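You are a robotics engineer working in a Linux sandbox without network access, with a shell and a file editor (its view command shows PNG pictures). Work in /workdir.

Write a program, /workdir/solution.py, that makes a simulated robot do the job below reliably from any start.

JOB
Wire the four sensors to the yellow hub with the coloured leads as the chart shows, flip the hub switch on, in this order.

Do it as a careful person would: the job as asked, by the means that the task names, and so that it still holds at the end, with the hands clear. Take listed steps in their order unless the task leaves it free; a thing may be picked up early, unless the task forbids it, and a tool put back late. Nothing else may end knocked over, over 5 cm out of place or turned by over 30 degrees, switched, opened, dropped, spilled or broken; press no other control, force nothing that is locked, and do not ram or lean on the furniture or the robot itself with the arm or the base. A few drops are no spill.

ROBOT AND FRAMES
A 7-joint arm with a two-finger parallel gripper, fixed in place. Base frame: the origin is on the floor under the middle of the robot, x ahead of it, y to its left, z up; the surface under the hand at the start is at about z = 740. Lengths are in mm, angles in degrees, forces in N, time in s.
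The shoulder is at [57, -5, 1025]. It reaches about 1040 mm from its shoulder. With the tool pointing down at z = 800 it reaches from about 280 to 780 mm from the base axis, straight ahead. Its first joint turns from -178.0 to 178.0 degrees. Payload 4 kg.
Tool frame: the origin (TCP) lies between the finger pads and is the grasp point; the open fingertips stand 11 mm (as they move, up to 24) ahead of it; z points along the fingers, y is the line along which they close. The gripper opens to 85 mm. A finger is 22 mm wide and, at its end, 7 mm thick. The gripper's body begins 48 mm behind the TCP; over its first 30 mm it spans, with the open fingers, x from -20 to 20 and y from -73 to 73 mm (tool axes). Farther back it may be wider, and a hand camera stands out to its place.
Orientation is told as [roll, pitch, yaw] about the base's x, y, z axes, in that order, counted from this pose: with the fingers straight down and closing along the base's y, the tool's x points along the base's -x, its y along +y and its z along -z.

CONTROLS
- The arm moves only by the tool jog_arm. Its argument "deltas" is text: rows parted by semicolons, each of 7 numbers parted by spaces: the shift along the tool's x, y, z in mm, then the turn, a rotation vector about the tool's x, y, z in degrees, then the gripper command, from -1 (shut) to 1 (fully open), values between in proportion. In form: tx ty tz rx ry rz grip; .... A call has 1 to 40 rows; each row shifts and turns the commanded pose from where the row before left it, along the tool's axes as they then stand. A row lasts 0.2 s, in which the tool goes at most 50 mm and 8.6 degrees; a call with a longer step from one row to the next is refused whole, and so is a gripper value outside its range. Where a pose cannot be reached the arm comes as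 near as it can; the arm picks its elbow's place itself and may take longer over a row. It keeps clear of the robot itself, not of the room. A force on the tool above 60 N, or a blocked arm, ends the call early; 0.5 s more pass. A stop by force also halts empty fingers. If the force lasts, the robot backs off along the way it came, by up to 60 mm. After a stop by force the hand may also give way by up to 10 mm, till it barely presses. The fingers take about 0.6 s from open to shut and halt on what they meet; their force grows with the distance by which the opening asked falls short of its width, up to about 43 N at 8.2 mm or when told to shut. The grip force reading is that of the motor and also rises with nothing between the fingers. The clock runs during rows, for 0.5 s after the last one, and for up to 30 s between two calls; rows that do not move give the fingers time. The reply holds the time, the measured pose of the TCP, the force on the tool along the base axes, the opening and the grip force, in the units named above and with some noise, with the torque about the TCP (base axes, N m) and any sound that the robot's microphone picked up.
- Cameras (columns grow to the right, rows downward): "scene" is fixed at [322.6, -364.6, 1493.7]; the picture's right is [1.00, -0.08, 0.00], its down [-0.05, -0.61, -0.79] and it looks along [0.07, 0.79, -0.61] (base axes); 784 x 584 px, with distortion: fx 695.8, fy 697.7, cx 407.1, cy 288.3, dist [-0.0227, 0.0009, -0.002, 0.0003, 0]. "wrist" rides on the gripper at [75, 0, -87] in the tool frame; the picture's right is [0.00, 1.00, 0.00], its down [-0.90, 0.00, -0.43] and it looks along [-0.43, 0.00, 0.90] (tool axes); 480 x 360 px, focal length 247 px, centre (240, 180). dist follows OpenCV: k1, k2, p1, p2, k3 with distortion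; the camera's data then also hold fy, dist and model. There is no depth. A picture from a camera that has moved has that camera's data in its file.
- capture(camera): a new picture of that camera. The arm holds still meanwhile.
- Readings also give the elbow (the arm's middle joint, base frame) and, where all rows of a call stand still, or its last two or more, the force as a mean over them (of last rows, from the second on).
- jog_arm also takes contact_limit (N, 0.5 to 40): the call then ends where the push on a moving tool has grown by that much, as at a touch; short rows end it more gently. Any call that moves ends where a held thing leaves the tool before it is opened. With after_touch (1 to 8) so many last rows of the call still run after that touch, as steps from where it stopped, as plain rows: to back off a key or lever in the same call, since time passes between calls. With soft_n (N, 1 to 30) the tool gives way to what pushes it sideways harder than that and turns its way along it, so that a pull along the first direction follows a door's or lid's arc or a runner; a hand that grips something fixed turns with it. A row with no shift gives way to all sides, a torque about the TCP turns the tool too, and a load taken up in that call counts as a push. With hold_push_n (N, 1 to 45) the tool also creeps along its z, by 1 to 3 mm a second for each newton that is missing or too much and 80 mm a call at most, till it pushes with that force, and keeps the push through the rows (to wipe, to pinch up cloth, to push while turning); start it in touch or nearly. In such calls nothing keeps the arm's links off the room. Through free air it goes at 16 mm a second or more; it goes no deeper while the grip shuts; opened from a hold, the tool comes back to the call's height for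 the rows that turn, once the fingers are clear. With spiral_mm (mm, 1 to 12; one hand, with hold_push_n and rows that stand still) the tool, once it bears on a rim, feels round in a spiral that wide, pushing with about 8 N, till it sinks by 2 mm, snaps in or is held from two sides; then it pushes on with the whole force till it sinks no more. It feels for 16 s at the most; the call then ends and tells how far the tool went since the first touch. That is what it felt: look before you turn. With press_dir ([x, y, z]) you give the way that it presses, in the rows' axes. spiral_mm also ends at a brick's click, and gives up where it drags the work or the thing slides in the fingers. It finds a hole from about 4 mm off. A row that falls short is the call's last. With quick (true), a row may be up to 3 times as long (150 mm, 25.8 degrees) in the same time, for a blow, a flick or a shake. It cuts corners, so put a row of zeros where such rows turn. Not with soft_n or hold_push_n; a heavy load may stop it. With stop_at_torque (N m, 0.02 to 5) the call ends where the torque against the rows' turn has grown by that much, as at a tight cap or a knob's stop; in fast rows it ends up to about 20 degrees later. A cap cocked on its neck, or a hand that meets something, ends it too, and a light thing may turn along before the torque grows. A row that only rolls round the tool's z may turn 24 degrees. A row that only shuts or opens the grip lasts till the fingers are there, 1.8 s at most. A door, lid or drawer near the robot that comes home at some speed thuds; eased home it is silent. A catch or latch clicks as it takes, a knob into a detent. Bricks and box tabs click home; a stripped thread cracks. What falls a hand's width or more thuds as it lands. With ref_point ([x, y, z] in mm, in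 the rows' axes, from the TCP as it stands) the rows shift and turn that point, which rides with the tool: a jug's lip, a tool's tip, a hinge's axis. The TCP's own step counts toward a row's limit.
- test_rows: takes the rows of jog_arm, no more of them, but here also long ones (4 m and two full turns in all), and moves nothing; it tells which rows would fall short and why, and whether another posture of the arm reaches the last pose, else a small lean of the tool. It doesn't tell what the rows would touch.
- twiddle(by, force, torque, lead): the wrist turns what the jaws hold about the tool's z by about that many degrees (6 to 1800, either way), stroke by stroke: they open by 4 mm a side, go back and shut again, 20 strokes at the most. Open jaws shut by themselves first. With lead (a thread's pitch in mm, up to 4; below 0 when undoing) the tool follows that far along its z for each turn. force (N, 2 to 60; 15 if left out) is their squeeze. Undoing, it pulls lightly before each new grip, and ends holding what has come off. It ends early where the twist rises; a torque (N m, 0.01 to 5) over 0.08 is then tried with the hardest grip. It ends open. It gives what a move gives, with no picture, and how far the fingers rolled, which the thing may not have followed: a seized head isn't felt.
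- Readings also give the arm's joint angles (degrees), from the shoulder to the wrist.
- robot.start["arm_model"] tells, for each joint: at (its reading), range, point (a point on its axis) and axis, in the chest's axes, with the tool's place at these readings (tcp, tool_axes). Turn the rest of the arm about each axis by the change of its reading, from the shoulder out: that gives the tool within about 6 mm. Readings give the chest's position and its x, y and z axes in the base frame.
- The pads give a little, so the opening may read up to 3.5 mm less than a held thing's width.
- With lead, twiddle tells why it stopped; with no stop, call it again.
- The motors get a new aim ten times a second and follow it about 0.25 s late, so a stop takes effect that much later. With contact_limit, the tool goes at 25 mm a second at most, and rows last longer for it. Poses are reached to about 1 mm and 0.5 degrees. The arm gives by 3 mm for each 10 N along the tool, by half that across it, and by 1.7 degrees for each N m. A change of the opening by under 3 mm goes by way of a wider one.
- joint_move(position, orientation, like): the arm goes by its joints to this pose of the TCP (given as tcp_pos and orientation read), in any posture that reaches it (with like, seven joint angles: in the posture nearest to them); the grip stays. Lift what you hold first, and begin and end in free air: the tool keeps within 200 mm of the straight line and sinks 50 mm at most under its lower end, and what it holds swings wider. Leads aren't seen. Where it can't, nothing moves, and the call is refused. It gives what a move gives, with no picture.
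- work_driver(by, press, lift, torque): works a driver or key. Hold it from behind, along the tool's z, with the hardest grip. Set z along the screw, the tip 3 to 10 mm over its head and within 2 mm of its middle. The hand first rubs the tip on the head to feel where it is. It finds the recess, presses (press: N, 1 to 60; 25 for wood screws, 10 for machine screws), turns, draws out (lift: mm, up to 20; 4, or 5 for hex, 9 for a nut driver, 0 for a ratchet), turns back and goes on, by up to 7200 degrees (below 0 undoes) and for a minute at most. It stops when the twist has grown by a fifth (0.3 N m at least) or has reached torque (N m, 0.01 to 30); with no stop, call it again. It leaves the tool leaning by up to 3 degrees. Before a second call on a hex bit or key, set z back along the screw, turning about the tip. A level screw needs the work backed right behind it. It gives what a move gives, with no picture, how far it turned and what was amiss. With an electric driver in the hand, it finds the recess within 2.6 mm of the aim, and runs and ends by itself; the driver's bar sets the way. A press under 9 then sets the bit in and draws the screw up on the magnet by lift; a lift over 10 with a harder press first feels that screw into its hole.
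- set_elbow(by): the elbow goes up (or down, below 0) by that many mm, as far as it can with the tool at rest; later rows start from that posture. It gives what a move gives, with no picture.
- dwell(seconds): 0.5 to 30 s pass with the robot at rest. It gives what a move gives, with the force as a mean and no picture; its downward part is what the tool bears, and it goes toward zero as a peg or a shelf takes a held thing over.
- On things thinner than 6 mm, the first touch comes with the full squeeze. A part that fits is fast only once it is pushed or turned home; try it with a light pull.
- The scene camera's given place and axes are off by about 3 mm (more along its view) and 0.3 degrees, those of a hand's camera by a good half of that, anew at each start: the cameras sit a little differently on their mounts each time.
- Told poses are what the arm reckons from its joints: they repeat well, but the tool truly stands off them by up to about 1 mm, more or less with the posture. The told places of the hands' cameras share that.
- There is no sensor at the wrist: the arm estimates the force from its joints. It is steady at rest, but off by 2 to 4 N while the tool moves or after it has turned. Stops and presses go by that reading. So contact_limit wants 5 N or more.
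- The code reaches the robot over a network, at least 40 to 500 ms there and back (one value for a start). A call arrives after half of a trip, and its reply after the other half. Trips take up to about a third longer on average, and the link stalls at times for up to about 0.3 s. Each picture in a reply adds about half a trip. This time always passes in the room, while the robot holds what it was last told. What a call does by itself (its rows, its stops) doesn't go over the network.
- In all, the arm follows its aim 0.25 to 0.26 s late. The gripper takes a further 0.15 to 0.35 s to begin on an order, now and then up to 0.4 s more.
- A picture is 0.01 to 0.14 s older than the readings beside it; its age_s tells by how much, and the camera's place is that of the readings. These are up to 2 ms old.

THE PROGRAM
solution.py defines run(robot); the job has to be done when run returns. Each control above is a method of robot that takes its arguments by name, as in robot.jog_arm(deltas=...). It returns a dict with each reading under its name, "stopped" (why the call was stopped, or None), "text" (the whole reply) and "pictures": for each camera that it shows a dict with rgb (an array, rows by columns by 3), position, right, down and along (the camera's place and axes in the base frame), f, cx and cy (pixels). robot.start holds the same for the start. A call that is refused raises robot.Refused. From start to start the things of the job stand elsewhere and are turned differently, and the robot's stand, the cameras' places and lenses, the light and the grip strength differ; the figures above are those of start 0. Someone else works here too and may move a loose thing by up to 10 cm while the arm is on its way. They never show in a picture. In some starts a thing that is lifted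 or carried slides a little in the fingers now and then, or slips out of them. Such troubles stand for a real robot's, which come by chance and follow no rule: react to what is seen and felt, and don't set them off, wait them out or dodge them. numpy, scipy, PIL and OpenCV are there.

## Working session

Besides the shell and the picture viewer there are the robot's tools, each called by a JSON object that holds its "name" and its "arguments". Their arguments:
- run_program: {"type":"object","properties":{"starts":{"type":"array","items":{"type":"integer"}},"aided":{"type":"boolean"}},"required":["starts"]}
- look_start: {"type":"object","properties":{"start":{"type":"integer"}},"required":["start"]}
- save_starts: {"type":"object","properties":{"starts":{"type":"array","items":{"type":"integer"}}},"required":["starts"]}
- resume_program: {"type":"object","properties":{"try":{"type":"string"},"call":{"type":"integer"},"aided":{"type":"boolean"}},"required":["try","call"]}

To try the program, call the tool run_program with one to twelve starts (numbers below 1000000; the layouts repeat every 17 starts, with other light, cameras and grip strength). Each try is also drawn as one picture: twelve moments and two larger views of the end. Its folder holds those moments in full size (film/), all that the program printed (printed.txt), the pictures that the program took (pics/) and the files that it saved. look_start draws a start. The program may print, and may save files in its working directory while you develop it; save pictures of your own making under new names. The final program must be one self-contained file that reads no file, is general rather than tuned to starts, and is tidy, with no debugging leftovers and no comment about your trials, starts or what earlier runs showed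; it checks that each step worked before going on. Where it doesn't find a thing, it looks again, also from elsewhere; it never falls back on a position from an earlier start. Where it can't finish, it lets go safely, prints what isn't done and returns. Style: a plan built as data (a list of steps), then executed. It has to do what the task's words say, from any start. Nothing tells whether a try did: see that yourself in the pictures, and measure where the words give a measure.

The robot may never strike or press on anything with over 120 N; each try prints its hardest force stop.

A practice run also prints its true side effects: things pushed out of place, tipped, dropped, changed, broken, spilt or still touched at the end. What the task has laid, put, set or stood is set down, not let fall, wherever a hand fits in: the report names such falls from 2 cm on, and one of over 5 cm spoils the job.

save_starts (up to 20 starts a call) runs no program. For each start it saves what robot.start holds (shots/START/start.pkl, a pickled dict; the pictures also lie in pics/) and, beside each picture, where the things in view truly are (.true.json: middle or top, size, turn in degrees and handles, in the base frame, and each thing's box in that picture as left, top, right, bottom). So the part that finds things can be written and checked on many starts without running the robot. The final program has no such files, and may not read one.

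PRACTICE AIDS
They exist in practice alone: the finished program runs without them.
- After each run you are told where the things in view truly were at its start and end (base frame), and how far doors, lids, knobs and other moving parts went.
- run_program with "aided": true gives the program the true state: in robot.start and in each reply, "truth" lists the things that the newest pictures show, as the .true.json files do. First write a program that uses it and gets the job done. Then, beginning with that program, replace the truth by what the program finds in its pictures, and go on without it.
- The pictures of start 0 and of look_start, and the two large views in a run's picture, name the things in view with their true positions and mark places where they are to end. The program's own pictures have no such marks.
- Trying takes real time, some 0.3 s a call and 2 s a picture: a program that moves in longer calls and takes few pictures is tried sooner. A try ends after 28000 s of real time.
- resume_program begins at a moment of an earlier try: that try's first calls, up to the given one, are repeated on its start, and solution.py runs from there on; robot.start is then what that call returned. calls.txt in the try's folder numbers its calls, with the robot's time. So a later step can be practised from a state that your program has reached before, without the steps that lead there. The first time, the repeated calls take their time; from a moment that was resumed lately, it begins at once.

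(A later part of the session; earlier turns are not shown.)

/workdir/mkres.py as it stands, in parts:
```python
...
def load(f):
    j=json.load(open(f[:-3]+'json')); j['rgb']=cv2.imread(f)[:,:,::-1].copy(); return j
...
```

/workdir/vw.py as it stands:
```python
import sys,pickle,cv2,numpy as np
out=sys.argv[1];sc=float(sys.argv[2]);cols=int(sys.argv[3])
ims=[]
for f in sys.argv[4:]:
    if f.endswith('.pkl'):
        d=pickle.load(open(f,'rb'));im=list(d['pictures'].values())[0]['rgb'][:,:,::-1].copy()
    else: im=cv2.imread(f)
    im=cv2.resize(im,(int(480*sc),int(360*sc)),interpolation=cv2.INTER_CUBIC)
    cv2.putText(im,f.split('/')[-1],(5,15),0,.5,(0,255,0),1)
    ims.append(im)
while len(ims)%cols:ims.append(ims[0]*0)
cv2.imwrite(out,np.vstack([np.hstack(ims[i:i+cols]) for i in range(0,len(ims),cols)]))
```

View /workdir/v/a.png

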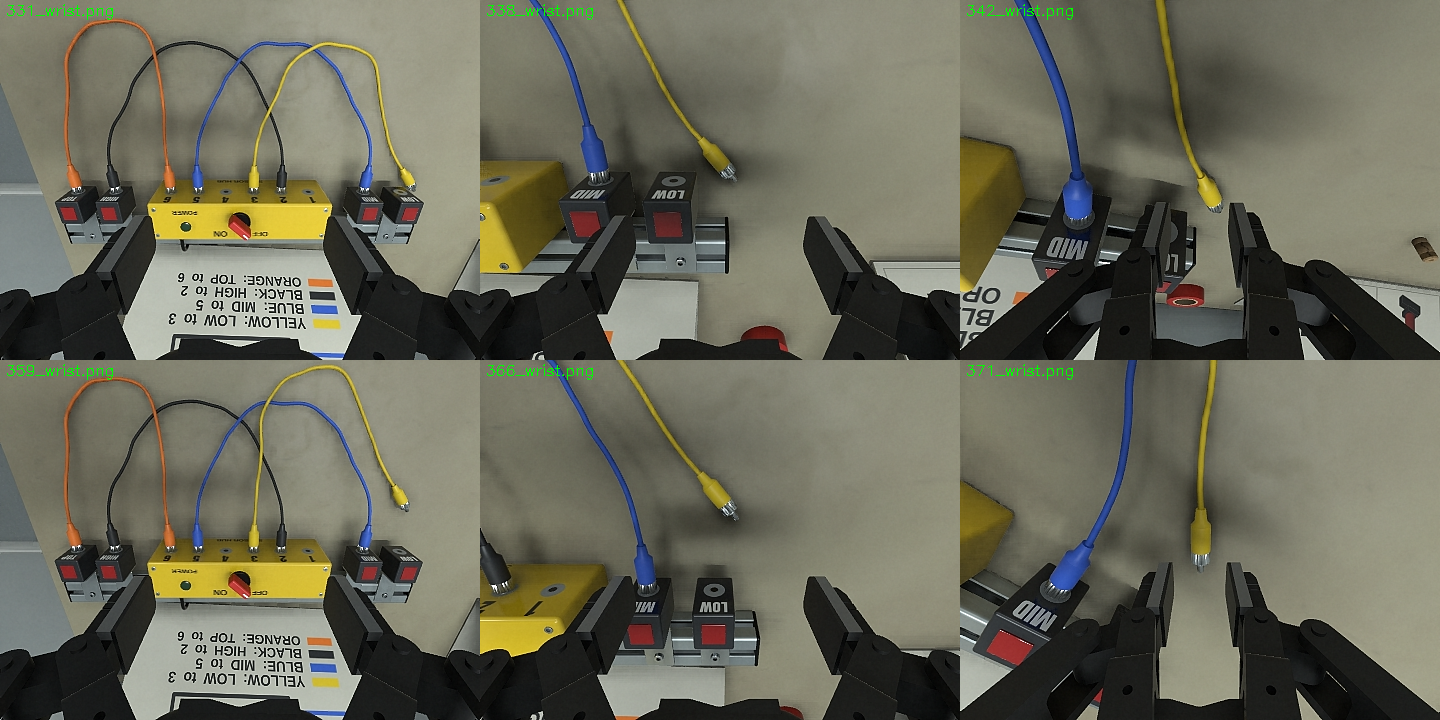

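{"name": "run_program", "arguments": {"starts": [272148,317845,216611,127141,986951,961946,606537,191434,404599,118728,479679,427452]}}

```text
start 272148: the program ran to its end; ended at 538 s after 289 calls; force stops 0; side effects: none; picture: runs/044_start272148/film.png
truly, at the start (base frame, mm): yellow lead middle [101.0, 446.0, 743.0]; yellow plug middle [223.0, 493.0, 747.0], turned -81.0 degrees; yellow plug middle [232.0, 439.0, 747.0], turned -81.0 degrees; black lead middle [355.0, 269.0, 743.0]; black plug middle [424.0, 380.0, 747.0], turned -44.0 degrees; black plug middle [463.0, 342.0, 747.0], turned -44.0 degrees; orange lead middle [384.0, 164.0, 743.0]; orange plug middle [473.0, 259.0, 747.0], turned -55.0 degrees; orange plug middle [504.0, 215.0, 747.0], turned -55.0 degrees; blue lead middle [292.0, 364.0, 743.0]; blue plug middle [340.0, 486.0, 747.0], turned -33.0 degrees; blue plug middle [385.0, 456.0, 747.0], turned -33.0 degrees; hub switch middle [489.0, 489.0, 831.0], turned to 0.0 degrees (shut 0.0, open 90.0)
truly, at the end (base frame, mm): yellow lead middle [283.0, 466.0, 762.0]; yellow plug middle [293.0, 625.0, 785.0], turned -45.0 degrees; yellow plug middle [445.0, 473.0, 785.0], turned -45.0 degrees; black lead middle [419.0, 336.0, 761.0]; black plug middle [416.0, 501.0, 785.0], turned -45.0 degrees; black plug middle [586.0, 331.0, 785.0], turned -45.0 degrees; orange lead middle [474.0, 290.0, 760.0]; orange plug middle [530.0, 388.0, 785.0], turned -44.0 degrees; orange plug middle [625.0, 293.0, 785.0], turned -45.0 degrees; blue lead middle [336.0, 418.0, 762.0]; blue plug middle [331.0, 586.0, 785.0], turned -45.0 degrees; blue plug middle [501.0, 416.0, 785.0], turned -45.0 degrees; hub switch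 middle [489.0, 489.0, 831.0], turned to 90.0 degrees (shut 0.0, open 90.0); wiring chart middle [667.0, 582.0, 873.0], turned -46.0 degrees
truly, parts that move: hub switch turns from 0 (shut) to 90 (open) degrees: 0 at the start, 0 to 90 on the way, 90 at the end
The chart shows yellow: LOW to 3, blue: MID to 5, black: HIGH to 2, orange: TOP to 6
Done: the sensors are wired as the chart shows and the hub is switched on.

start 317845: the program ran to its end; ended at 555 s after 347 calls; force stops 0; side effects: none; picture: runs/044_start317845/film.png
truly, at the start (base frame, mm): yellow lead middle [209.0, 326.0, 743.0]; yellow plug middle [239.0, 454.0, 747.0], turned -25.0 degrees; yellow plug middle [288.0, 431.0, 747.0], turned -25.0 degrees; black lead middle [415.0, 126.0, 744.0]; black plug middle [422.0, 257.0, 747.0], turned -15.0 degrees; black plug middle [474.0, 243.0, 747.0], turned -15.0 degrees; orange lead middle [516.0, 25.0, 743.0]; orange plug middle [551.0, 151.0, 747.0], turned -27.0 degrees; orange plug middle [599.0, 127.0, 747.0], turned -27.0 degrees; blue lead middle [386.0, 218.0, 743.0]; blue plug middle [419.0, 345.0, 747.0], turned -26.0 degrees; blue plug middle [467.0, 321.0, 747.0], turned -26.0 degrees; hub switch middle [525.0, 383.0, 831.0], turned to 0.0 degrees (shut 0.0, open 90.0)
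truly, at the end (base frame, mm): yellow lead middle [319.0, 360.0, 763.0]; yellow plug middle [328.0, 519.0, 785.0], turned -45.0 degrees; yellow plug middle [480.0, 367.0, 785.0], turned -45.0 degrees; black lead middle [455.0, 228.0, 764.0]; black plug middle [452.0, 395.0, 785.0], turned -45.0 degrees; black plug middle [621.0, 225.0, 785.0], turned -45.0 degrees; orange lead middle [519.0, 152.0, 761.0]; orange plug middle [565.0, 282.0, 785.0], turned -45.0 degrees; orange plug middle [660.0, 186.0, 785.0], turned -45.0 degrees; blue lead middle [372.0, 311.0, 760.0]; blue plug middle [367.0, 479.0, 785.0], turned -43.0 degrees; blue plug middle [536.0, 310.0, 785.0], turned -45.0 degrees; hub switch middle [525.0, 383.0, 831.0], turned to 89.9 degrees (shut 0.0, open 90.0); wiring chart middle [706.0, 491.0, 873.0], turned -47.0 degrees
truly, parts that move: hub switch turns from 0 (shut) to 90 (open) degrees: 0 at the start, 0 to 89.9 on the way, 89.9 at the end
The chart shows yellow: LOW to 3, blue: MID to 5, black: HIGH to 2, orange: TOP to 6
The black plug did not snap into 2; it is laid down for a new grip.
Done: the sensors are wired as the chart shows and the hub is switched on.

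start 216611: the program ran to its end; ended at 506 s after 308 calls; force stops 0; side effects: none; picture: runs/044_start216611/film.png
truly, at the start (base frame, mm): yellow lead middle [158.0, 466.0, 743.0]; yellow plug middle [261.0, 546.0, 747.0], turned -64.0 degrees; yellow plug middle [285.0, 497.0, 747.0], turned -64.0 degrees; black lead middle [313.0, 282.0, 743.0]; black plug middle [408.0, 372.0, 747.0], turned -58.0 degrees; black plug middle [436.0, 326.0, 747.0], turned -58.0 degrees; orange lead middle [397.0, 151.0, 743.0]; orange plug middle [450.0, 271.0, 747.0], turned -36.0 degrees; orange plug middle [494.0, 239.0, 747.0], turned -36.0 degrees; blue lead middle [356.0, 344.0, 748.0]; blue plug middle [371.0, 473.0, 747.0], turned -17.0 degrees; blue plug middle [422.0, 457.0, 747.0], turned -17.0 degrees; hub switch middle [489.0, 489.0, 831.0], turned to 0.0 degrees (shut 0.0, open 90.0)
truly, at the end (base frame, mm): yellow lead middle [286.0, 464.0, 761.0]; yellow plug middle [293.0, 625.0, 785.0], turned -45.0 degrees; yellow plug middle [445.0, 473.0, 785.0], turned -45.0 degrees; black lead middle [421.0, 333.0, 761.0]; black plug middle [416.0, 501.0, 785.0], turned -44.0 degrees; black plug middle [586.0, 331.0, 785.0], turned -45.0 degrees; orange lead middle [491.0, 250.0, 761.0]; orange plug middle [529.0, 388.0, 785.0], turned -45.0 degrees; orange plug middle [625.0, 293.0, 785.0], turned -45.0 degrees; blue lead middle [338.0, 417.0, 763.0]; blue plug middle [332.0, 586.0, 785.0], turned -44.0 degrees; blue plug middle [501.0, 416.0, 785.0], turned -45.0 degrees; hub switch middle [489.0, 489.0, 831.0], turned to 89.9 degrees (shut 0.0, open 90.0); wiring chart middle [656.0, 618.0, 873.0], turned -48.0 degrees
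truly, parts that move: hub switch turns from 0 (shut) to 90 (open) degrees: 0 at the start, 0 to 89.9 on the way, 89.9 at the end
The chart shows yellow: LOW to 3, blue: MID to 5, black: HIGH to 2, orange: TOP to 6
Done: the sensors are wired as the chart shows and the hub is switched on.

start 127141: the program ran to its end; ended at 599 s after 304 calls; force stops 0; side effects: none; picture: runs/044_start127141/film.png
truly, at the start (base frame, mm): yellow lead middle [215.0, 366.0, 744.0]; yellow plug middle [304.0, 464.0, 747.0], turned -54.0 degrees; yellow plug middle [331.0, 422.0, 747.0], turned -49.0 degrees; black lead middle [381.0, 247.0, 743.0]; black plug middle [490.0, 318.0, 747.0], turned -69.0 degrees; black plug middle [510.0, 267.0, 747.0], turned -69.0 degrees; orange lead middle [549.0, 162.0, 743.0]; orange plug middle [649.0, 247.0, 747.0], turned -62.0 degrees; orange plug middle [674.0, 199.0, 747.0], turned -62.0 degrees; blue lead middle [274.0, 410.0, 743.0]; blue plug middle [397.0, 452.0, 747.0], turned -82.0 degrees; blue plug middle [405.0, 398.0, 747.0], turned -82.0 degrees; hub switch middle [560.0, 419.0, 831.0], turned to 0.0 degrees (shut 0.0, open 90.0)
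truly, at the end (base frame, mm): yellow lead middle [354.0, 395.0, 762.0]; yellow plug middle [363.0, 554.0, 785.0], turned -45.0 degrees; yellow plug middle [515.0, 402.0, 785.0], turned -45.0 degrees; black lead middle [505.0, 291.0, 788.0]; black plug middle [487.0, 430.0, 786.0], turned -45.0 degrees; black plug middle [657.0, 261.0, 785.0], turned -45.0 degrees; orange lead middle [558.0, 184.0, 759.0]; orange plug middle [600.0, 317.0, 785.0], turned -45.0 degrees; orange plug middle [696.0, 222.0, 785.0], turned -45.0 degrees; blue lead middle [411.0, 344.0, 763.0]; blue plug middle [402.0, 515.0, 785.0], turned -45.0 degrees; blue plug middle [572.0, 345.0, 785.0], turned -45.0 degrees; hub switch middle [560.0, 419.0, 831.0], turned to 90.0 degrees (shut 0.0, open 90.0); wiring chart middle [744.0, 528.0, 873.0], turned -50.0 degrees
truly, parts that move: hub switch turns from 0 (shut) to 90 (open) degrees: 0 at the start, 0 to 90 on the way, 90 at the end
The chart shows yellow: LOW to 3, blue: MID to 5, black: HIGH to 2, orange: TOP to 6
seat plug 7 of 8: the fingers met something beside the yellow plug
Done: the sensors are wired as the chart shows and the hub is switched on.

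start 986951: the program ran to its end; ended at 593 s after 334 calls; force stops 0; side effects: none; picture: runs/044_start986951/film.png
truly, at the start (base frame, mm): yellow lead middle [196.0, 366.0, 744.0]; yellow plug middle [227.0, 493.0, 747.0], turned -25.0 degrees; yellow plug middle [276.0, 470.0, 747.0], turned -26.0 degrees; black lead middle [356.0, 322.0, 743.0]; black plug middle [469.0, 387.0, 747.0], turned -72.0 degrees; black plug middle [486.0, 336.0, 747.0], turned -72.0 degrees; orange lead middle [504.0, 180.0, 743.0]; orange plug middle [565.0, 296.0, 747.0], turned -40.0 degrees; orange plug middle [607.0, 261.0, 747.0], turned -40.0 degrees; blue lead middle [251.0, 391.0, 743.0]; blue plug middle [351.0, 476.0, 747.0], turned -62.0 degrees; blue plug middle [376.0, 428.0, 747.0], turned -62.0 degrees; hub switch middle [489.0, 489.0, 831.0], turned to 0.0 degrees (shut 0.0, open 90.0)
truly, at the end (base frame, mm): yellow lead middle [285.0, 465.0, 762.0]; yellow plug middle [293.0, 625.0, 785.0], turned -45.0 degrees; yellow plug middle [444.0, 473.0, 785.0], turned -45.0 degrees; black lead middle [408.0, 354.0, 761.0]; black plug middle [416.0, 501.0, 785.0], turned -45.0 degrees; black plug middle [586.0, 332.0, 785.0], turned -46.0 degrees; orange lead middle [484.0, 259.0, 760.0]; orange plug middle [529.0, 388.0, 785.0], turned -46.0 degrees; orange plug middle [625.0, 293.0, 785.0], turned -45.0 degrees; blue lead middle [355.0, 408.0, 763.0]; blue plug middle [331.0, 586.0, 785.0], turned -45.0 degrees; blue plug middle [501.0, 416.0, 785.0], turned -45.0 degrees; hub switch middle [489.0, 489.0, 831.0], turned to 89.8 degrees (shut 0.0, open 90.0); wiring chart middle [659.0, 617.0, 873.0], turned -47.0 degrees
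truly, parts that move: hub switch turns from 0 (shut) to 90 (open) degrees: 0 at the start, 0 to 89.8 on the way, 89.8 at the end
The chart shows yellow: LOW to 3, blue: MID to 5, black: HIGH to 2, orange: TOP to 6
Done: the sensors are wired as the chart shows and the hub is switched on.

start 961946: the program ran to its end; ended at 564 s after 340 calls; force stops 0; side effects: none; picture: runs/044_start961946/film.png
truly, at the start (base frame, mm): yellow lead middle [131.0, 556.0, 743.0]; yellow plug middle [238.0, 632.0, 747.0], turned -66.0 degrees; yellow plug middle [260.0, 582.0, 747.0], turned -66.0 degrees; black lead middle [302.0, 220.0, 743.0]; black plug middle [353.0, 324.0, 747.0], turned -45.0 degrees; black plug middle [424.0, 302.0, 747.0], turned -50.0 degrees; orange lead middle [493.0, 93.0, 743.0]; orange plug middle [510.0, 222.0, 747.0], turned -19.0 degrees; orange plug middle [561.0, 205.0, 747.0], turned -19.0 degrees; blue lead middle [266.0, 351.0, 743.0]; blue plug middle [328.0, 460.0, 747.0], turned -38.0 degrees; blue plug middle [372.0, 434.0, 747.0], turned -44.0 degrees; hub switch middle [454.0, 454.0, 831.0], turned to 0.0 degrees (shut 0.0, open 90.0); valve middle [-49.0, 686.0, 752.0], turned 135.0 degrees
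truly, at the end (base frame, mm): yellow lead middle [260.0, 444.0, 777.0]; yellow plug middle [409.0, 437.0, 785.0], turned -45.0 degrees; yellow plug middle [257.0, 589.0, 785.0], turned -45.0 degrees; black lead middle [374.0, 314.0, 762.0]; black plug middle [381.0, 466.0, 785.0], turned -45.0 degrees; black plug middle [550.0, 296.0, 785.0], turned -45.0 degrees; orange lead middle [451.0, 219.0, 762.0]; orange plug middle [494.0, 353.0, 785.0], turned -45.0 degrees; orange plug middle [590.0, 257.0, 785.0], turned -45.0 degrees; blue lead middle [320.0, 372.0, 763.0]; blue plug middle [296.0, 551.0, 785.0], turned -45.0 degrees; blue plug middle [466.0, 381.0, 785.0], turned -45.0 degrees; hub switch middle [454.0, 454.0, 831.0], turned to 89.7 degrees (shut 0.0, open 90.0); wiring chart middle [578.0, 622.0, 873.0], turned -48.0 degrees
truly, parts that move: hub switch turns from 0 (shut) to 90 (open) degrees: 0 at the start, 0 to 89.8 on the way, 89.7 at the end
The chart shows yellow: LOW to 3, blue: MID to 5, black: HIGH to 2, orange: TOP to 6
Done: the sensors are wired as the chart shows and the hub is switched on.

start 606537: the program ran to its end; ended at 519 s after 315 calls; force stops 0; side effects: none; picture: runs/044_start606537/film.png
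truly, at the start (base frame, mm): yellow lead middle [243.0, 539.0, 743.0]; yellow plug middle [332.0, 636.0, 747.0], turned -54.0 degrees; yellow plug middle [363.0, 592.0, 747.0], turned -54.0 degrees; black lead middle [432.0, 269.0, 743.0]; black plug middle [491.0, 386.0, 747.0], turned -39.0 degrees; black plug middle [533.0, 352.0, 747.0], turned -39.0 degrees; orange lead middle [622.0, 207.0, 743.0]; orange plug middle [643.0, 336.0, 747.0], turned -21.0 degrees; orange plug middle [694.0, 317.0, 747.0], turned -21.0 degrees; blue lead middle [350.0, 374.0, 743.0]; blue plug middle [409.0, 491.0, 747.0], turned -39.0 degrees; blue plug middle [451.0, 457.0, 747.0], turned -39.0 degrees; hub switch middle [525.0, 525.0, 831.0], turned to 0.0 degrees (shut 0.0, open 90.0)
truly, at the end (base frame, mm): yellow lead middle [319.0, 501.0, 762.0]; yellow plug middle [328.0, 660.0, 785.0], turned -45.0 degrees; yellow plug middle [480.0, 508.0, 785.0], turned -45.0 degrees; black lead middle [461.0, 366.0, 761.0]; black plug middle [451.0, 535.0, 785.0], turned -44.0 degrees; black plug middle [621.0, 367.0, 785.0], turned -45.0 degrees; orange lead middle [523.0, 288.0, 762.0]; orange plug middle [565.0, 423.0, 785.0], turned -45.0 degrees; orange plug middle [660.0, 328.0, 785.0], turned -45.0 degrees; blue lead middle [372.0, 454.0, 759.0]; blue plug middle [367.0, 621.0, 784.0], turned -45.0 degrees; blue plug middle [536.0, 452.0, 785.0], turned -46.0 degrees; hub switch middle [525.0, 525.0, 831.0], turned to 90.0 degrees (shut 0.0, open 90.0); wiring chart middle [673.0, 656.0, 873.0], turned -45.0 degrees
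truly, parts that move: hub switch turns from 0 (shut) to 90 (open) degrees: 0 at the start, 0 to 90 on the way, 90 at the end
The chart shows yellow: LOW to 3, blue: MID to 5, black: HIGH to 2, orange: TOP to 6
Done: the sensors are wired as the chart shows and the hub is switched on.

start 191434: the program ran to its end; ended at 608 s after 341 calls; force stops 0; side effects: none; picture: runs/044_start191434/film.png
truly, at the start (base frame, mm): yellow lead middle [158.0, 466.0, 743.0]; yellow plug middle [261.0, 546.0, 747.0], turned -64.0 degrees; yellow plug middle [285.0, 497.0, 747.0], turned -64.0 degrees; black lead middle [313.0, 282.0, 743.0]; black plug middle [408.0, 372.0, 747.0], turned -58.0 degrees; black plug middle [436.0, 326.0, 747.0], turned -58.0 degrees; orange lead middle [397.0, 151.0, 743.0]; orange plug middle [450.0, 271.0, 747.0], turned -36.0 degrees; orange plug middle [494.0, 239.0, 747.0], turned -36.0 degrees; blue lead middle [356.0, 344.0, 748.0]; blue plug middle [371.0, 473.0, 747.0], turned -17.0 degrees; blue plug middle [422.0, 457.0, 747.0], turned -17.0 degrees; hub switch middle [489.0, 489.0, 831.0], turned to 0.0 degrees (shut 0.0, open 90.0)
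truly, at the end (base frame, mm): yellow lead middle [285.0, 465.0, 760.0]; yellow plug middle [293.0, 625.0, 785.0], turned -45.0 degrees; yellow plug middle [444.0, 473.0, 785.0], turned -45.0 degrees; black lead middle [419.0, 333.0, 761.0]; black plug middle [416.0, 501.0, 785.0], turned -44.0 degrees; black plug middle [584.0, 330.0, 785.0], turned -46.0 degrees; orange lead middle [491.0, 251.0, 760.0]; orange plug middle [529.0, 388.0, 785.0], turned -45.0 degrees; orange plug middle [625.0, 293.0, 785.0], turned -45.0 degrees; blue lead middle [347.0, 412.0, 768.0]; blue plug middle [331.0, 586.0, 786.0], turned -44.0 degrees; blue plug middle [501.0, 416.0, 785.0], turned -44.0 degrees; hub switch middle [489.0, 489.0, 831.0], turned to 90.0 degrees (shut 0.0, open 90.0); wiring chart middle [656.0, 618.0, 873.0], turned -48.0 degrees
truly, parts that move: hub switch turns from 0 (shut) to 90 (open) degrees: 0 at the start, 0 to 90 on the way, 90 at the end
The chart shows yellow: LOW to 3, blue: MID to 5, black: HIGH to 2, orange: TOP to 6
Done: the sensors are wired as the chart shows and the hub is switched on.

start 404599: the program ran to its end; ended at 513 s after 309 calls; force stops 0; side effects: none; picture: runs/044_start404599/film.png
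truly, at the start (base frame, mm): yellow lead middle [196.0, 366.0, 744.0]; yellow plug middle [227.0, 493.0, 747.0], turned -25.0 degrees; yellow plug middle [276.0, 470.0, 747.0], turned -26.0 degrees; black lead middle [356.0, 322.0, 743.0]; black plug middle [469.0, 387.0, 747.0], turned -72.0 degrees; black plug middle [486.0, 336.0, 747.0], turned -72.0 degrees; orange lead middle [504.0, 180.0, 743.0]; orange plug middle [565.0, 296.0, 747.0], turned -40.0 degrees; orange plug middle [607.0, 261.0, 747.0], turned -40.0 degrees; blue lead middle [251.0, 391.0, 743.0]; blue plug middle [351.0, 476.0, 747.0], turned -62.0 degrees; blue plug middle [376.0, 428.0, 747.0], turned -62.0 degrees; hub switch middle [489.0, 489.0, 831.0], turned to 0.0 degrees (shut 0.0, open 90.0)
truly, at the end (base frame, mm): yellow lead middle [283.0, 467.0, 762.0]; yellow plug middle [293.0, 625.0, 785.0], turned -45.0 degrees; yellow plug middle [444.0, 473.0, 785.0], turned -45.0 degrees; black lead middle [419.0, 335.0, 761.0]; black plug middle [416.0, 501.0, 785.0], turned -45.0 degrees; black plug middle [586.0, 332.0, 785.0], turned -45.0 degrees; orange lead middle [481.0, 262.0, 760.0]; orange plug middle [529.0, 388.0, 785.0], turned -45.0 degrees; orange plug middle [625.0, 293.0, 785.0], turned -45.0 degrees; blue lead middle [335.0, 418.0, 763.0]; blue plug middle [331.0, 586.0, 786.0], turned -45.0 degrees; blue plug middle [501.0, 416.0, 785.0], turned -46.0 degrees; hub switch middle [489.0, 489.0, 831.0], turned to 90.0 degrees (shut 0.0, open 90.0); wiring chart middle [659.0, 617.0, 873.0], turned -47.0 degrees
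truly, parts that move: hub switch turns from 0 (shut) to 90 (open) degrees: 0 at the start, 0 to 90 on the way, 90 at the end
The chart shows yellow: LOW to 3, blue: MID to 5, black: HIGH to 2, orange: TOP to 6
Done: the sensors are wired as the chart shows and the hub is switched on.

start 118728: the program ran to its end; ended at 500 s after 333 calls; force stops 0; side effects: none; picture: runs/044_start118728/film.png
truly, at the start (base frame, mm): yellow lead middle [115.0, 454.0, 743.0]; yellow plug middle [204.0, 549.0, 747.0], turned -55.0 degrees; yellow plug middle [236.0, 505.0, 747.0], turned -55.0 degrees; black lead middle [332.0, 182.0, 743.0]; black plug middle [364.0, 308.0, 747.0], turned -25.0 degrees; black plug middle [413.0, 285.0, 747.0], turned -25.0 degrees; orange lead middle [436.0, 142.0, 743.0]; orange plug middle [494.0, 260.0, 747.0], turned -39.0 degrees; orange plug middle [536.0, 226.0, 747.0], turned -39.0 degrees; blue lead middle [287.0, 331.0, 743.0]; blue plug middle [344.0, 448.0, 747.0], turned -38.0 degrees; blue plug middle [386.0, 415.0, 747.0], turned -38.0 degrees; hub switch middle [454.0, 454.0, 831.0], turned to 0.0 degrees (shut 0.0, open 90.0)
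truly, at the end (base frame, mm): yellow lead middle [248.0, 430.0, 762.0]; yellow plug middle [257.0, 589.0, 785.0], turned -45.0 degrees; yellow plug middle [409.0, 437.0, 785.0], turned -45.0 degrees; black lead middle [385.0, 298.0, 763.0]; black plug middle [381.0, 466.0, 785.0], turned -45.0 degrees; black plug middle [551.0, 296.0, 785.0], turned -45.0 degrees; orange lead middle [447.0, 224.0, 761.0]; orange plug middle [494.0, 353.0, 785.0], turned -45.0 degrees; orange plug middle [590.0, 257.0, 785.0], turned -45.0 degrees; blue lead middle [302.0, 382.0, 761.0]; blue plug middle [296.0, 550.0, 785.0], turned -45.0 degrees; blue plug middle [466.0, 381.0, 785.0], turned -45.0 degrees; hub switch middle [454.0, 454.0, 831.0], turned to 90.0 degrees (shut 0.0, open 90.0); wiring chart middle [654.0, 542.0, 873.0], turned -47.0 degrees
truly, parts that move: hub switch turns from 0 (shut) to 90 (open) degrees: 0 at the start, 0 to 90 on the way, 90 at the end
The chart shows yellow: LOW to 3, blue: MID to 5, black: HIGH to 2, orange: TOP to 6
Done: the sensors are wired as the chart shows and the hub is switched on.

start 479679: the program ran to its end; ended at 641 s after 359 calls; force stops 0; side effects: none; picture: runs/044_start479679/film.png
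truly, at the start (base frame, mm): yellow lead middle [232.0, 426.0, 743.0]; yellow plug middle [292.0, 543.0, 747.0], turned -39.0 degrees; yellow plug middle [334.0, 509.0, 747.0], turned -39.0 degrees; black lead middle [392.0, 243.0, 744.0]; black plug middle [476.0, 336.0, 747.0], turned -50.0 degrees; black plug middle [514.0, 300.0, 747.0], turned -54.0 degrees; orange lead middle [370.0, 104.0, 743.0]; orange plug middle [473.0, 181.0, 747.0], turned -61.0 degrees; orange plug middle [498.0, 137.0, 747.0], turned -67.0 degrees; blue lead middle [273.0, 233.0, 743.0]; blue plug middle [316.0, 356.0, 747.0], turned -31.0 degrees; blue plug middle [362.0, 328.0, 747.0], turned -32.0 degrees; hub switch middle [489.0, 419.0, 831.0], turned to 0.0 degrees (shut 0.0, open 90.0)
truly, at the end (base frame, mm): yellow lead middle [285.0, 394.0, 762.0]; yellow plug middle [293.0, 554.0, 785.0], turned -45.0 degrees; yellow plug middle [445.0, 402.0, 785.0], turned -45.0 degrees; black lead middle [417.0, 267.0, 762.0]; black plug middle [416.0, 430.0, 785.0], turned -45.0 degrees; black plug middle [586.0, 261.0, 785.0], turned -45.0 degrees; orange lead middle [489.0, 181.0, 762.0]; orange plug middle [529.0, 317.0, 785.0], turned -45.0 degrees; orange plug middle [625.0, 222.0, 785.0], turned -45.0 degrees; blue lead middle [336.0, 348.0, 761.0]; blue plug middle [331.0, 515.0, 785.0], turned -45.0 degrees; blue plug middle [501.0, 346.0, 785.0], turned -45.0 degrees; hub switch middle [489.0, 419.0, 831.0], turned to 89.9 degrees (shut 0.0, open 90.0); wiring chart middle [604.0, 607.0, 873.0], turned -46.0 degrees
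truly, parts that move: hub switch turns from 0 (shut) to 90 (open) degrees: 0 at the start, 0 to 90 on the way, 89.9 at the end
The chart shows yellow: LOW to 3, blue: MID to 5, black: HIGH to 2, orange: TOP to 6
Done: the sensors are wired as the chart shows and the hub is switched on.

start 427452: the program ran to its end; ended at 650 s after 359 calls; force stops 0; side effects: none; picture: runs/044_start427452/film.png
truly, at the start (base frame, mm): yellow lead middle [192.0, 512.0, 743.0]; yellow plug middle [234.0, 629.0, 747.0], turned -40.0 degrees; yellow plug middle [295.0, 605.0, 747.0], turned -35.0 degrees; black lead middle [365.0, 224.0, 743.0]; black plug middle [393.0, 352.0, 747.0], turned -24.0 degrees; black plug middle [441.0, 329.0, 747.0], turned -30.0 degrees; orange lead middle [394.0, 253.0, 745.0]; orange plug middle [513.0, 307.0, 747.0], turned -79.0 degrees; orange plug middle [525.0, 254.0, 747.0], turned -76.0 degrees; blue lead middle [206.0, 483.0, 745.0]; blue plug middle [329.0, 530.0, 747.0], turned -79.0 degrees; blue plug middle [336.0, 477.0, 747.0], turned -78.0 degrees; hub switch middle [489.0, 489.0, 831.0], turned to 0.0 degrees (shut 0.0, open 90.0)
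truly, at the end (base frame, mm): yellow lead middle [287.0, 463.0, 761.0]; yellow plug middle [292.0, 625.0, 785.0], turned -45.0 degrees; yellow plug middle [445.0, 473.0, 785.0], turned -45.0 degrees; black lead middle [418.0, 337.0, 761.0]; black plug middle [416.0, 501.0, 785.0], turned -44.0 degrees; black plug middle [586.0, 331.0, 785.0], turned -45.0 degrees; orange lead middle [485.0, 257.0, 759.0]; orange plug middle [530.0, 388.0, 784.0], turned -44.0 degrees; orange plug middle [625.0, 293.0, 785.0], turned -45.0 degrees; blue lead middle [353.0, 442.0, 774.0]; blue plug middle [332.0, 586.0, 785.0], turned 135.0 degrees; blue plug middle [501.0, 416.0, 786.0], turned 135.0 degrees; hub switch middle [489.0, 489.0, 831.0], turned to 90.0 degrees (shut 0.0, open 90.0); wiring chart middle [638.0, 625.0, 873.0], turned -48.0 degrees
truly, parts that move: hub switch turns from 0 (shut) to 90 (open) degrees: 0 at the start, 0 to 90 on the way, 90 at the end
The chart shows yellow: LOW to 3, blue: MID to 5, black: HIGH to 2, orange: TOP to 6
seat plug 3 of 8: the fingers closed to 0.0 mm, not on the black plug alone
Done: the sensors are wired as the chart shows and the hub is switched on.
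```

```bash
cd /workdir; python3 - <<'E'
from PIL import Image
import glob
ims=[]
for s in (127141,961946,427452,191434):
    im=Image.open(f'runs/044_start{s}/film.png'); ims.append(im.crop((690,600,1230,1000)))
o=Image.new('RGB',(1080,800))
for i,im in enumerate(ims): o.paste(im,((i%2)*540,(i//2)*400))
o.save('v/a.png')
E
cat src/z_debug.py; grep -h -i gap runs/04[012]*/printed.txt | cut -c1-220 | head -50
```

```text
# ======== development wrapper
import pickle, time as _time, functools
_LOG=open('log.txt','w'); _REC=[]; _S={'n':0,'truth':None}
np.set_printoptions(suppress=True,precision=1,linewidth=220)
def _log(*a): print(*a,file=_LOG,flush=True)
def _yaw(R): return float(np.degrees(np.arctan2(R[1,0],R[0,0])))
def _pl(p): return f'{p.colour[:3]}{p.at} y{p.yaw:.0f} p{p.pitch:.0f} q{p.quality:.2f}'
class _Robot:
    def __init__(s,r): s.r=r; s.start=r.start; s.Refused=r.Refused
    def __getattr__(s,k):
        def call(**kw):
            r=getattr(s.r,k)(**kw); _S['n']+=1
            if 'truth' in r and k=='capture': _S['truth']=r['truth']
            if k=='capture': _S['pic']=r['pictures'][kw['camera']]
            return r
        return call
def _truth(arm,colour):
    return ' '.join(f"T{arm.frame.inward(t['centre'])} y{wrap(t['yaw']+90-_yaw(arm.frame.axes)):.0f} t{t.get('tilt')}" for t in (_S['truth'] or []) if t['name']==colour+' plug')
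def _wrap(owner,name,after):
    get=(lambda:globals()[name]) if owner is None else (lambda:getattr(owner,name))
    try: f=get()
    except (KeyError,AttributeError): return
    @functools.wraps(f)
    def g(*a,**k):
        r=f(*a,**k); after(r,*a,**k); return r
    if owner is None: globals()[name]=g
    else: setattr(owner,name,g)
def _before(owner,name,fn):
    f=getattr(owner,name,None)
    if f is None: return
    def g(*a,**k):
        fn(*a,**k)
        try: return f(*a,**k)
        except Trouble as e:
            name!='take' and _log('!! TROUBLE in',name,e); raise
    setattr(owner,name,g)
Arm.force=property(lambda s:vec(*s.reply['contact_force'])@s.frame.axes)
def _jog(r,arm,rows,**o):
    l=arm.reply
    if arm.pose.at[2]<120 or l['stopped'] or l.get('heard'):
        _log(f"    jog#{_S['n']} t{l['t']} {arm.pose.at} r{Rotation.from_matrix(arm.pose.axes@TOOL_DOWN).as_euler('xyz',degrees=True)} F{arm.force} Mz{l['moment'][2]} w{l['width']} q{np.array(next(v for k,v in l.items() if 'joint' in k)).round().astype(int)}",list(o),l.get('heard') or '',(l['stopped'] or '')[:150])
_wrap(Arm,'jog',_jog)
def _lv(r,job):
    r.n=_S['n']; a=job.arm
    ok,png=cv2.imencode('.png',_S['pic']['rgb'])
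    _REC.append(dict(kind='view',n=r.n,pic={**_S['pic'],'rgb':png},frame=(a.frame.at,a.frame.axes),mount=(a.mount.at,a.mount.axes),hand=(a.pose.at,a.pose.axes),width=a.width,truth=_S['truth']))
    if a.width<20: _log(f'  view#{r.n} in hand',_truth(a,_S.get('colour','')))
_wrap(Job,'lead_view',_lv)
class _O: pass
def _sj(r,*a):
    _S['job'].arm.width<20 and _lv(_O(),_S['job']); _log('  shift',r)
    if abs(r)>2.6: _log('NOTE shift',r)
_wrap(None,'collar_shift',_sj)
_before(Job,'scan',lambda j,*a:_S.update(job=j))
_before(Job,'check_wiring',lambda j:_log('CHECK'))
_before(Job,'find_move',lambda j:None)
_wrap(None,'shows_seated',lambda r,v,s,c:r or _log('NOTE unseen',s))
def _scan(b,job,poses,*a,**k):
    _REC.append(dict(kind='scan',ns=[v.n for v in b.views],seated=dict(job.seated)))
    _log(f'scan#{b.views[0].n}',' | '.join(_pl(p) for p in b.plugs))
_wrap(Job,'scan',_scan)
_wrap(None,'calibrate',lambda r,*a:_log('calib',r[0].at,round(_yaw(r[0].axes),2),r[1].at))
_wrap(None,'parking_place',lambda r,*a,**k:_log('  park at',r.at,round(_yaw(r.axes))))
_wrap(None,'knob_angle',lambda r,*a:_log('knob',r))
_wrap(Job,'feel_table',lambda r,*a:_log('table',round(r,2)))
def _tk(job,g,*a):
    plug=g.plug
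    _S['colour']=plug.colour
    _log('  take',_pl(plug),'open',g.opening,'back',g.back,'side',g.sidestep,'cost %.1f'%g.cost,g.hand.at,'lean %.0f'%np.degrees(np.arcsin(-g.hand.axes[2,0])),_truth(job.arm,plug.colour))
_before(Job,'take',_tk)
_before(Job,'switch_on',lambda j:_log('SWITCH'))
_before(Job,'handle_plug',lambda job,b,p,s,a:_log(f"HANDLE#{_S['n']}",_pl(p.plug),'->',None if a else s))
_wrap(None,'flight_path',lambda r,h,s,g,z,l:z<=120 and _log(f'  fly{z:.0f} lean {l:.0f}'))
_wrap(Arm,'move',lambda r,a,*p,**o:o.get('contact_limit')==7 and not r and _log('NOTE flightstop',a.pose.at.round(),a.force.round()))
_before(Arm,'take_posture',lambda a,p:_log('POSTURE from',a.joints))
_wrap(Arm,'take_posture',lambda r,a,p:_log('  posture',r,a.joints))
_before(Job,'look_into_sockets',lambda j:(_S.update(job=j),_log('LOOK')))
_before(Job,'insert',lambda job,h,s,*a:_log('  insert',s,'held',h.at))
_wrap(Job,'insert',lambda r,job,h,s,*a:_log('  inserted',r,(job.arm.pose@h).at-vec(SEATED_X,SOCKETS[s],SOCKET_Z)))
_run=run
def run(robot):
    try: _run(_Robot(robot))
    finally:
        pickle.dump(_REC,open('rec.pkl','wb')); _LOG.close()
```

View /workdir/v/a.png

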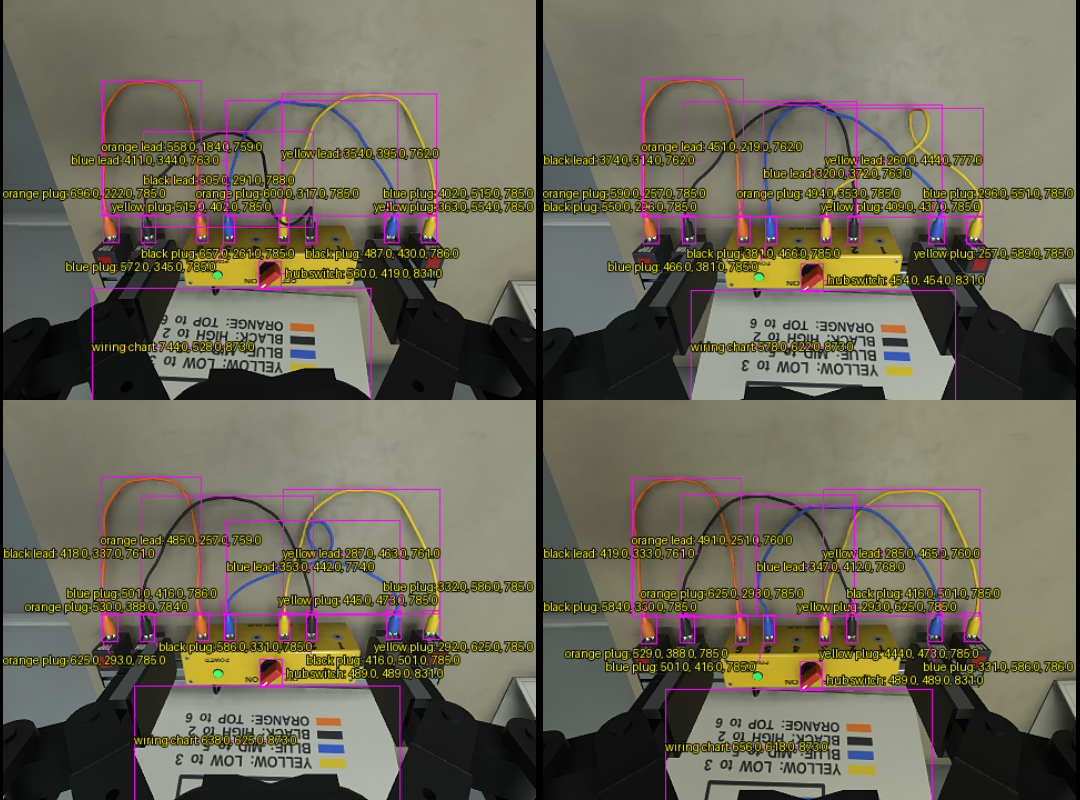

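```bash
cd /workdir; for d in runs/04[012]* runs/036*; do [ -f $d/log.txt ] && echo "$(basename $d) $(awk '/^CHECK/{f=1} f&&/^  shift/{printf "%s ", $2} f&&/^LOOK/{printf "| "}' $d/log.txt)"; done; grep -h -o -E "(snap|pop)[^.]{0,60}" runs/04[012]*/log.txt | sort | uniq -c | sort -rn | head; grep -A6 -m1 "insert " runs/042_start4013/log.txt | cut -c1-250
```

```text
040_start2023 
040_start680007 
040_start700025 
040_start700037 
041_start2992 
041_start2993 
041_start2996 
041_start2999 
041_start3000 
041_start3003 
041_start3006 
041_start3008 
041_start3010 
041_start3020 
041_start3023 
041_start3025 
042_start4002 
042_start4003 
042_start4006 
042_start4009 
042_start4011 
042_start4012 
042_start4013 
042_start4016 
042_start4023 
042_start4026 
042_start4028 
042_start4030 
036_start2000 
036_start2013 
036_start2020 
036_start2026 
036_start2033 
036_start2037 
036_start2051 
036_start2062 
036_start2072 
036_start2075 
036_start2090 
036_start680007 
     76 snap stopped in row 24: the force on the tool changed by as much
     60 snap stopped in row 23: the force on the tool changed by as much
     55 snap stopped in row 25: the force on the tool changed by as much
     14 snap stopped in row 22: the force on the tool changed by as much
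      8 snap stopped in row 26: the force on the tool changed by as much
      8 snap 
      2 snap stopped in row 21: the force on the tool changed by as much
      1 snap stopped in row 20: the force on the tool changed by as much
  insert 5 held [-3.1 -0.  18.6]
  view#67 in hand T[-84.6  94.3   6.4] y11 t90 T[-68.2 -59.1  45.4] y0 t90
  shift 0.0
    jog#68 t104.5 [-60.1 -60.7  64.4] r[ 0.1 -0.3  0. ] F[-1.3  1.1  0.8] Mz0.23 w14.1 q[  17   56  -49   84 -134  -61  -32] ['contact_limit']  
    jog#69 t109.9 [-46.6 -60.3  63.9] r[-0.2  0.2  0. ] F[-1.2 -0.8 -1.9] Mz-0.24 w14.1 q[  19   58  -49   80 -134  -63  -30] ['contact_limit'] snap stopped in row 23: the force on the tool changed by as much as was asked; the commanded pose now lies
    jog#70 t111.0 [-46.7 -60.4  63.8] r[0. 0. 0.] F[-1.8 -1.8 -2.6] Mz-0.18 w14.1 q[  18   58  -49   80 -134  -63  -30] []  
  inserted True [-0.6 -0.4 -0.8]
```

```bash
cd /workdir; d=runs/044_start191434/pics; f=$(ls $d/*.png | tail -n 5 | head -n 4); python3 vw.py v/a.png 1.5 2 $f; python3 - <<'E'
import pickle
R=pickle.load(open('runs/042_start4013/rec.pkl','rb'))
v=[r for r in R if r['kind']=='view'][-1]
print([t for t in v['truth'] if 'plug' in t['name']][:2])
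E
```

```text
[{'name': 'yellow plug', 'centre': [257.0, 590.0, 785.0], 'size': [14.0, 14.0, 52.0], 'yaw': -45.0, 'tilt': 90, 'foot_top_z': [778.0, 792.0]}, {'name': 'yellow plug', 'centre': [409.0, 438.0, 785.0], 'size': [14.0, 14.0, 52.0], 'yaw': -45.0, 'tilt': 90, 'foot_top_z': [778.0, 792.0]}]
```

View /workdir/v/a.png

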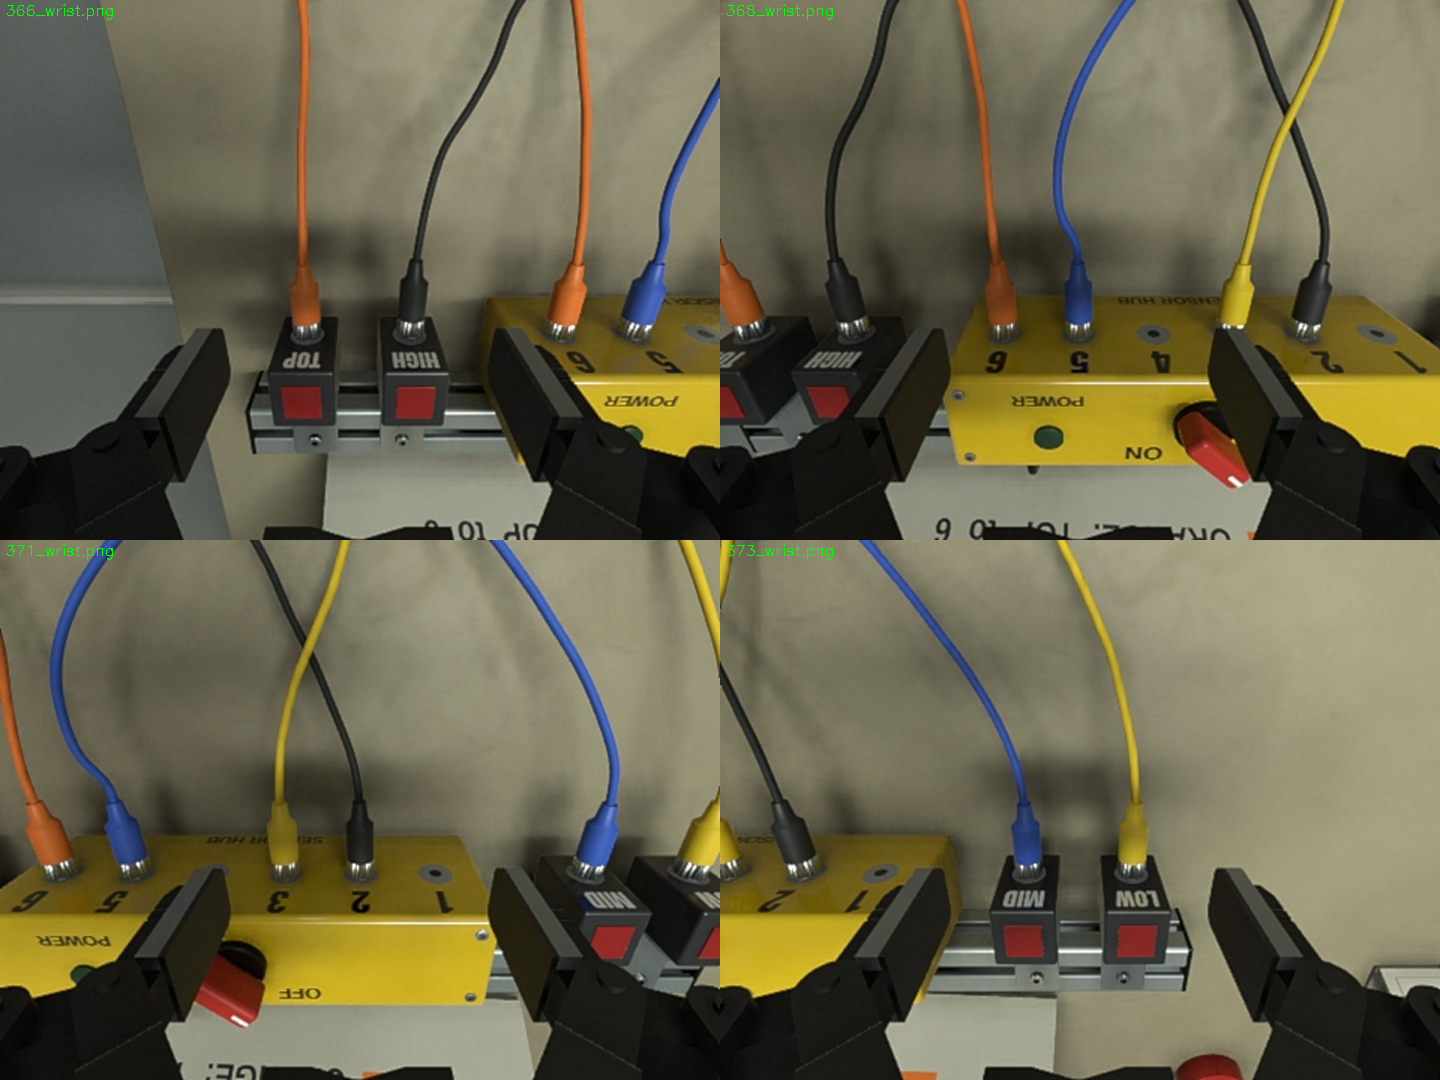

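```bash
cd /workdir; for d in runs/04[012]* runs/036*; do [ -f $d/log.txt ] && echo "$(basename $d) $(awk '/^LOOK/{f=1; printf "| "} /^(HANDLE|scan)/{f=0} f&&/^  shift/{printf "%s ", $2}' $d/log.txt)"; done; grep -B3 -A3 " pop" runs/0*/log.txt | cut -c1-260 | head -30
```

```text
040_start2023 | -1.5 -1.5 -1.5 -1.0 -1.5 -2.0 -1.5 -1.5 
040_start680007 | -1.5 -1.0 -1.5 -1.5 -1.0 -1.5 -2.0 -1.5 
040_start700025 | -1.5 -1.5 -1.5 -1.5 -0.5 -1.5 -1.5 -2.0 
040_start700037 | -0.5 -1.0 -1.5 -1.5 -1.5 -1.0 -1.5 -0.5 
041_start2992 | -2.0 -2.5 -2.5 -2.0 -2.0 -2.0 -1.5 -2.0 
041_start2993 | -1.5 -2.0 -1.5 -1.5 -2.0 -2.0 -2.0 -2.0 
041_start2996 | -1.5 -0.5 -1.0 -1.0 -0.5 -1.5 -0.5 -1.5 
041_start2999 | -2.0 -1.5 -1.5 -1.5 -1.5 -2.0 -2.0 -1.5 
041_start3000 | -1.5 -1.0 -1.0 -1.0 -1.0 -1.5 -1.0 -2.0 
041_start3003 | -1.5 -1.0 -1.0 -1.5 -1.0 -1.5 -2.0 -1.0 
041_start3006 | -3.0 -2.0 -1.5 -2.0 -2.0 -1.5 -1.5 -1.0 
041_start3008 | -1.0 -1.0 -0.5 -1.0 -1.0 -1.5 -1.0 -0.5 
041_start3010 | -0.5 -1.0 -1.0 -1.5 -0.5 -1.5 -2.0 -2.0 
041_start3020 | -1.0 -1.0 -1.5 -1.0 -5.5 -1.5 -1.5 17.0 | -1.0 -0.5 -1.5 -1.5 -1.5 -1.5 -2.0 17.0 
041_start3023 | -2.0 -1.5 -1.0 -1.5 -1.0 -1.5 -2.0 -2.0 
041_start3025 | -0.5 -1.0 -1.0 -1.0 -1.0 -1.5 -1.5 -0.5 
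042_start4002 | -1.0 -0.5 -2.0 -2.0 -0.5 -1.5 -2.0 -1.0 
042_start4003 | -1.0 -0.5 -1.0 -1.0 -0.5 -1.5 -0.5 -1.5 
042_start4006 | -0.5 0.0 -1.0 -1.0 -1.5 -0.5 -1.5 -1.5 
042_start4009 | -0.5 -1.5 -1.0 -0.5 -1.5 -1.0 -1.5 -0.5 
042_start4011 | -1.0 -1.5 -1.0 -1.5 -1.0 -1.0 -1.5 -0.5 
042_start4012 | -0.5 -1.0 -1.0 -0.5 -1.0 -2.0 -1.0 -1.5 
042_start4013 | -1.5 -2.0 -1.5 -1.5 -1.5 -1.5 -1.0 -1.5 
042_start4016 | -1.5 -1.5 -2.0 -1.5 -0.5 -1.5 -0.5 -1.0 
042_start4023 | -1.5 -1.0 -1.5 -2.5 -1.5 -1.0 -1.5 -0.5 
042_start4026 | -1.0 -0.5 -0.5 -1.0 -1.0 -1.5 -1.5 -0.5 
042_start4028 | -1.0 -1.5 -1.0 -1.5 -1.5 -2.0 -1.0 -1.5 
042_start4030 | -1.5 -2.0 -1.5 -1.5 -1.5 -1.5 -1.5 -1.5 
036_start2000 | -1.5 -1.5 -1.5 -1.5 -0.5 -2.5 -1.5 16.5 
036_start2013 | -1.5 -0.5 -1.0 -1.0 -0.5 -1.5 -1.5 -0.5 
036_start2020 | -1.0 -0.5 -1.0 -1.0 -1.5 -2.0 -2.0 -0.5 
036_start2026 | -2.0 -2.0 -1.5 -1.5 -1.5 -2.0 -1.5 -1.0 
036_start2033 | -0.5 -1.0 -1.0 -1.0 -0.5 -1.5 -1.0 -1.5 
036_start2037 | -2.0 -1.5 -1.5 -1.5 -1.5 -2.0 -2.0 -1.5 
036_start2051 | -1.5 -2.0 -1.5 -1.5 -1.5 -1.0 -2.0 -1.0 
036_start2062 | 0.5 -0.5 -0.5 -0.5 -1.5 -0.5 -1.5 16.5 
036_start2072 | -1.5 -1.0 0.0 -0.5 -1.0 0.0 -1.5 -0.5 
036_start2075 | -1.0 -1.5 -1.5 -1.5 -1.5 -2.0 -1.0 -2.0 
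036_start2090 | -0.5 -1.5 -1.5 -1.5 -1.5 -2.0 -2.0 -1.0 
036_start680007 | -2.0 -1.5 -1.0 -1.5 -1.5 -2.0 -2.0 -1.5 
```

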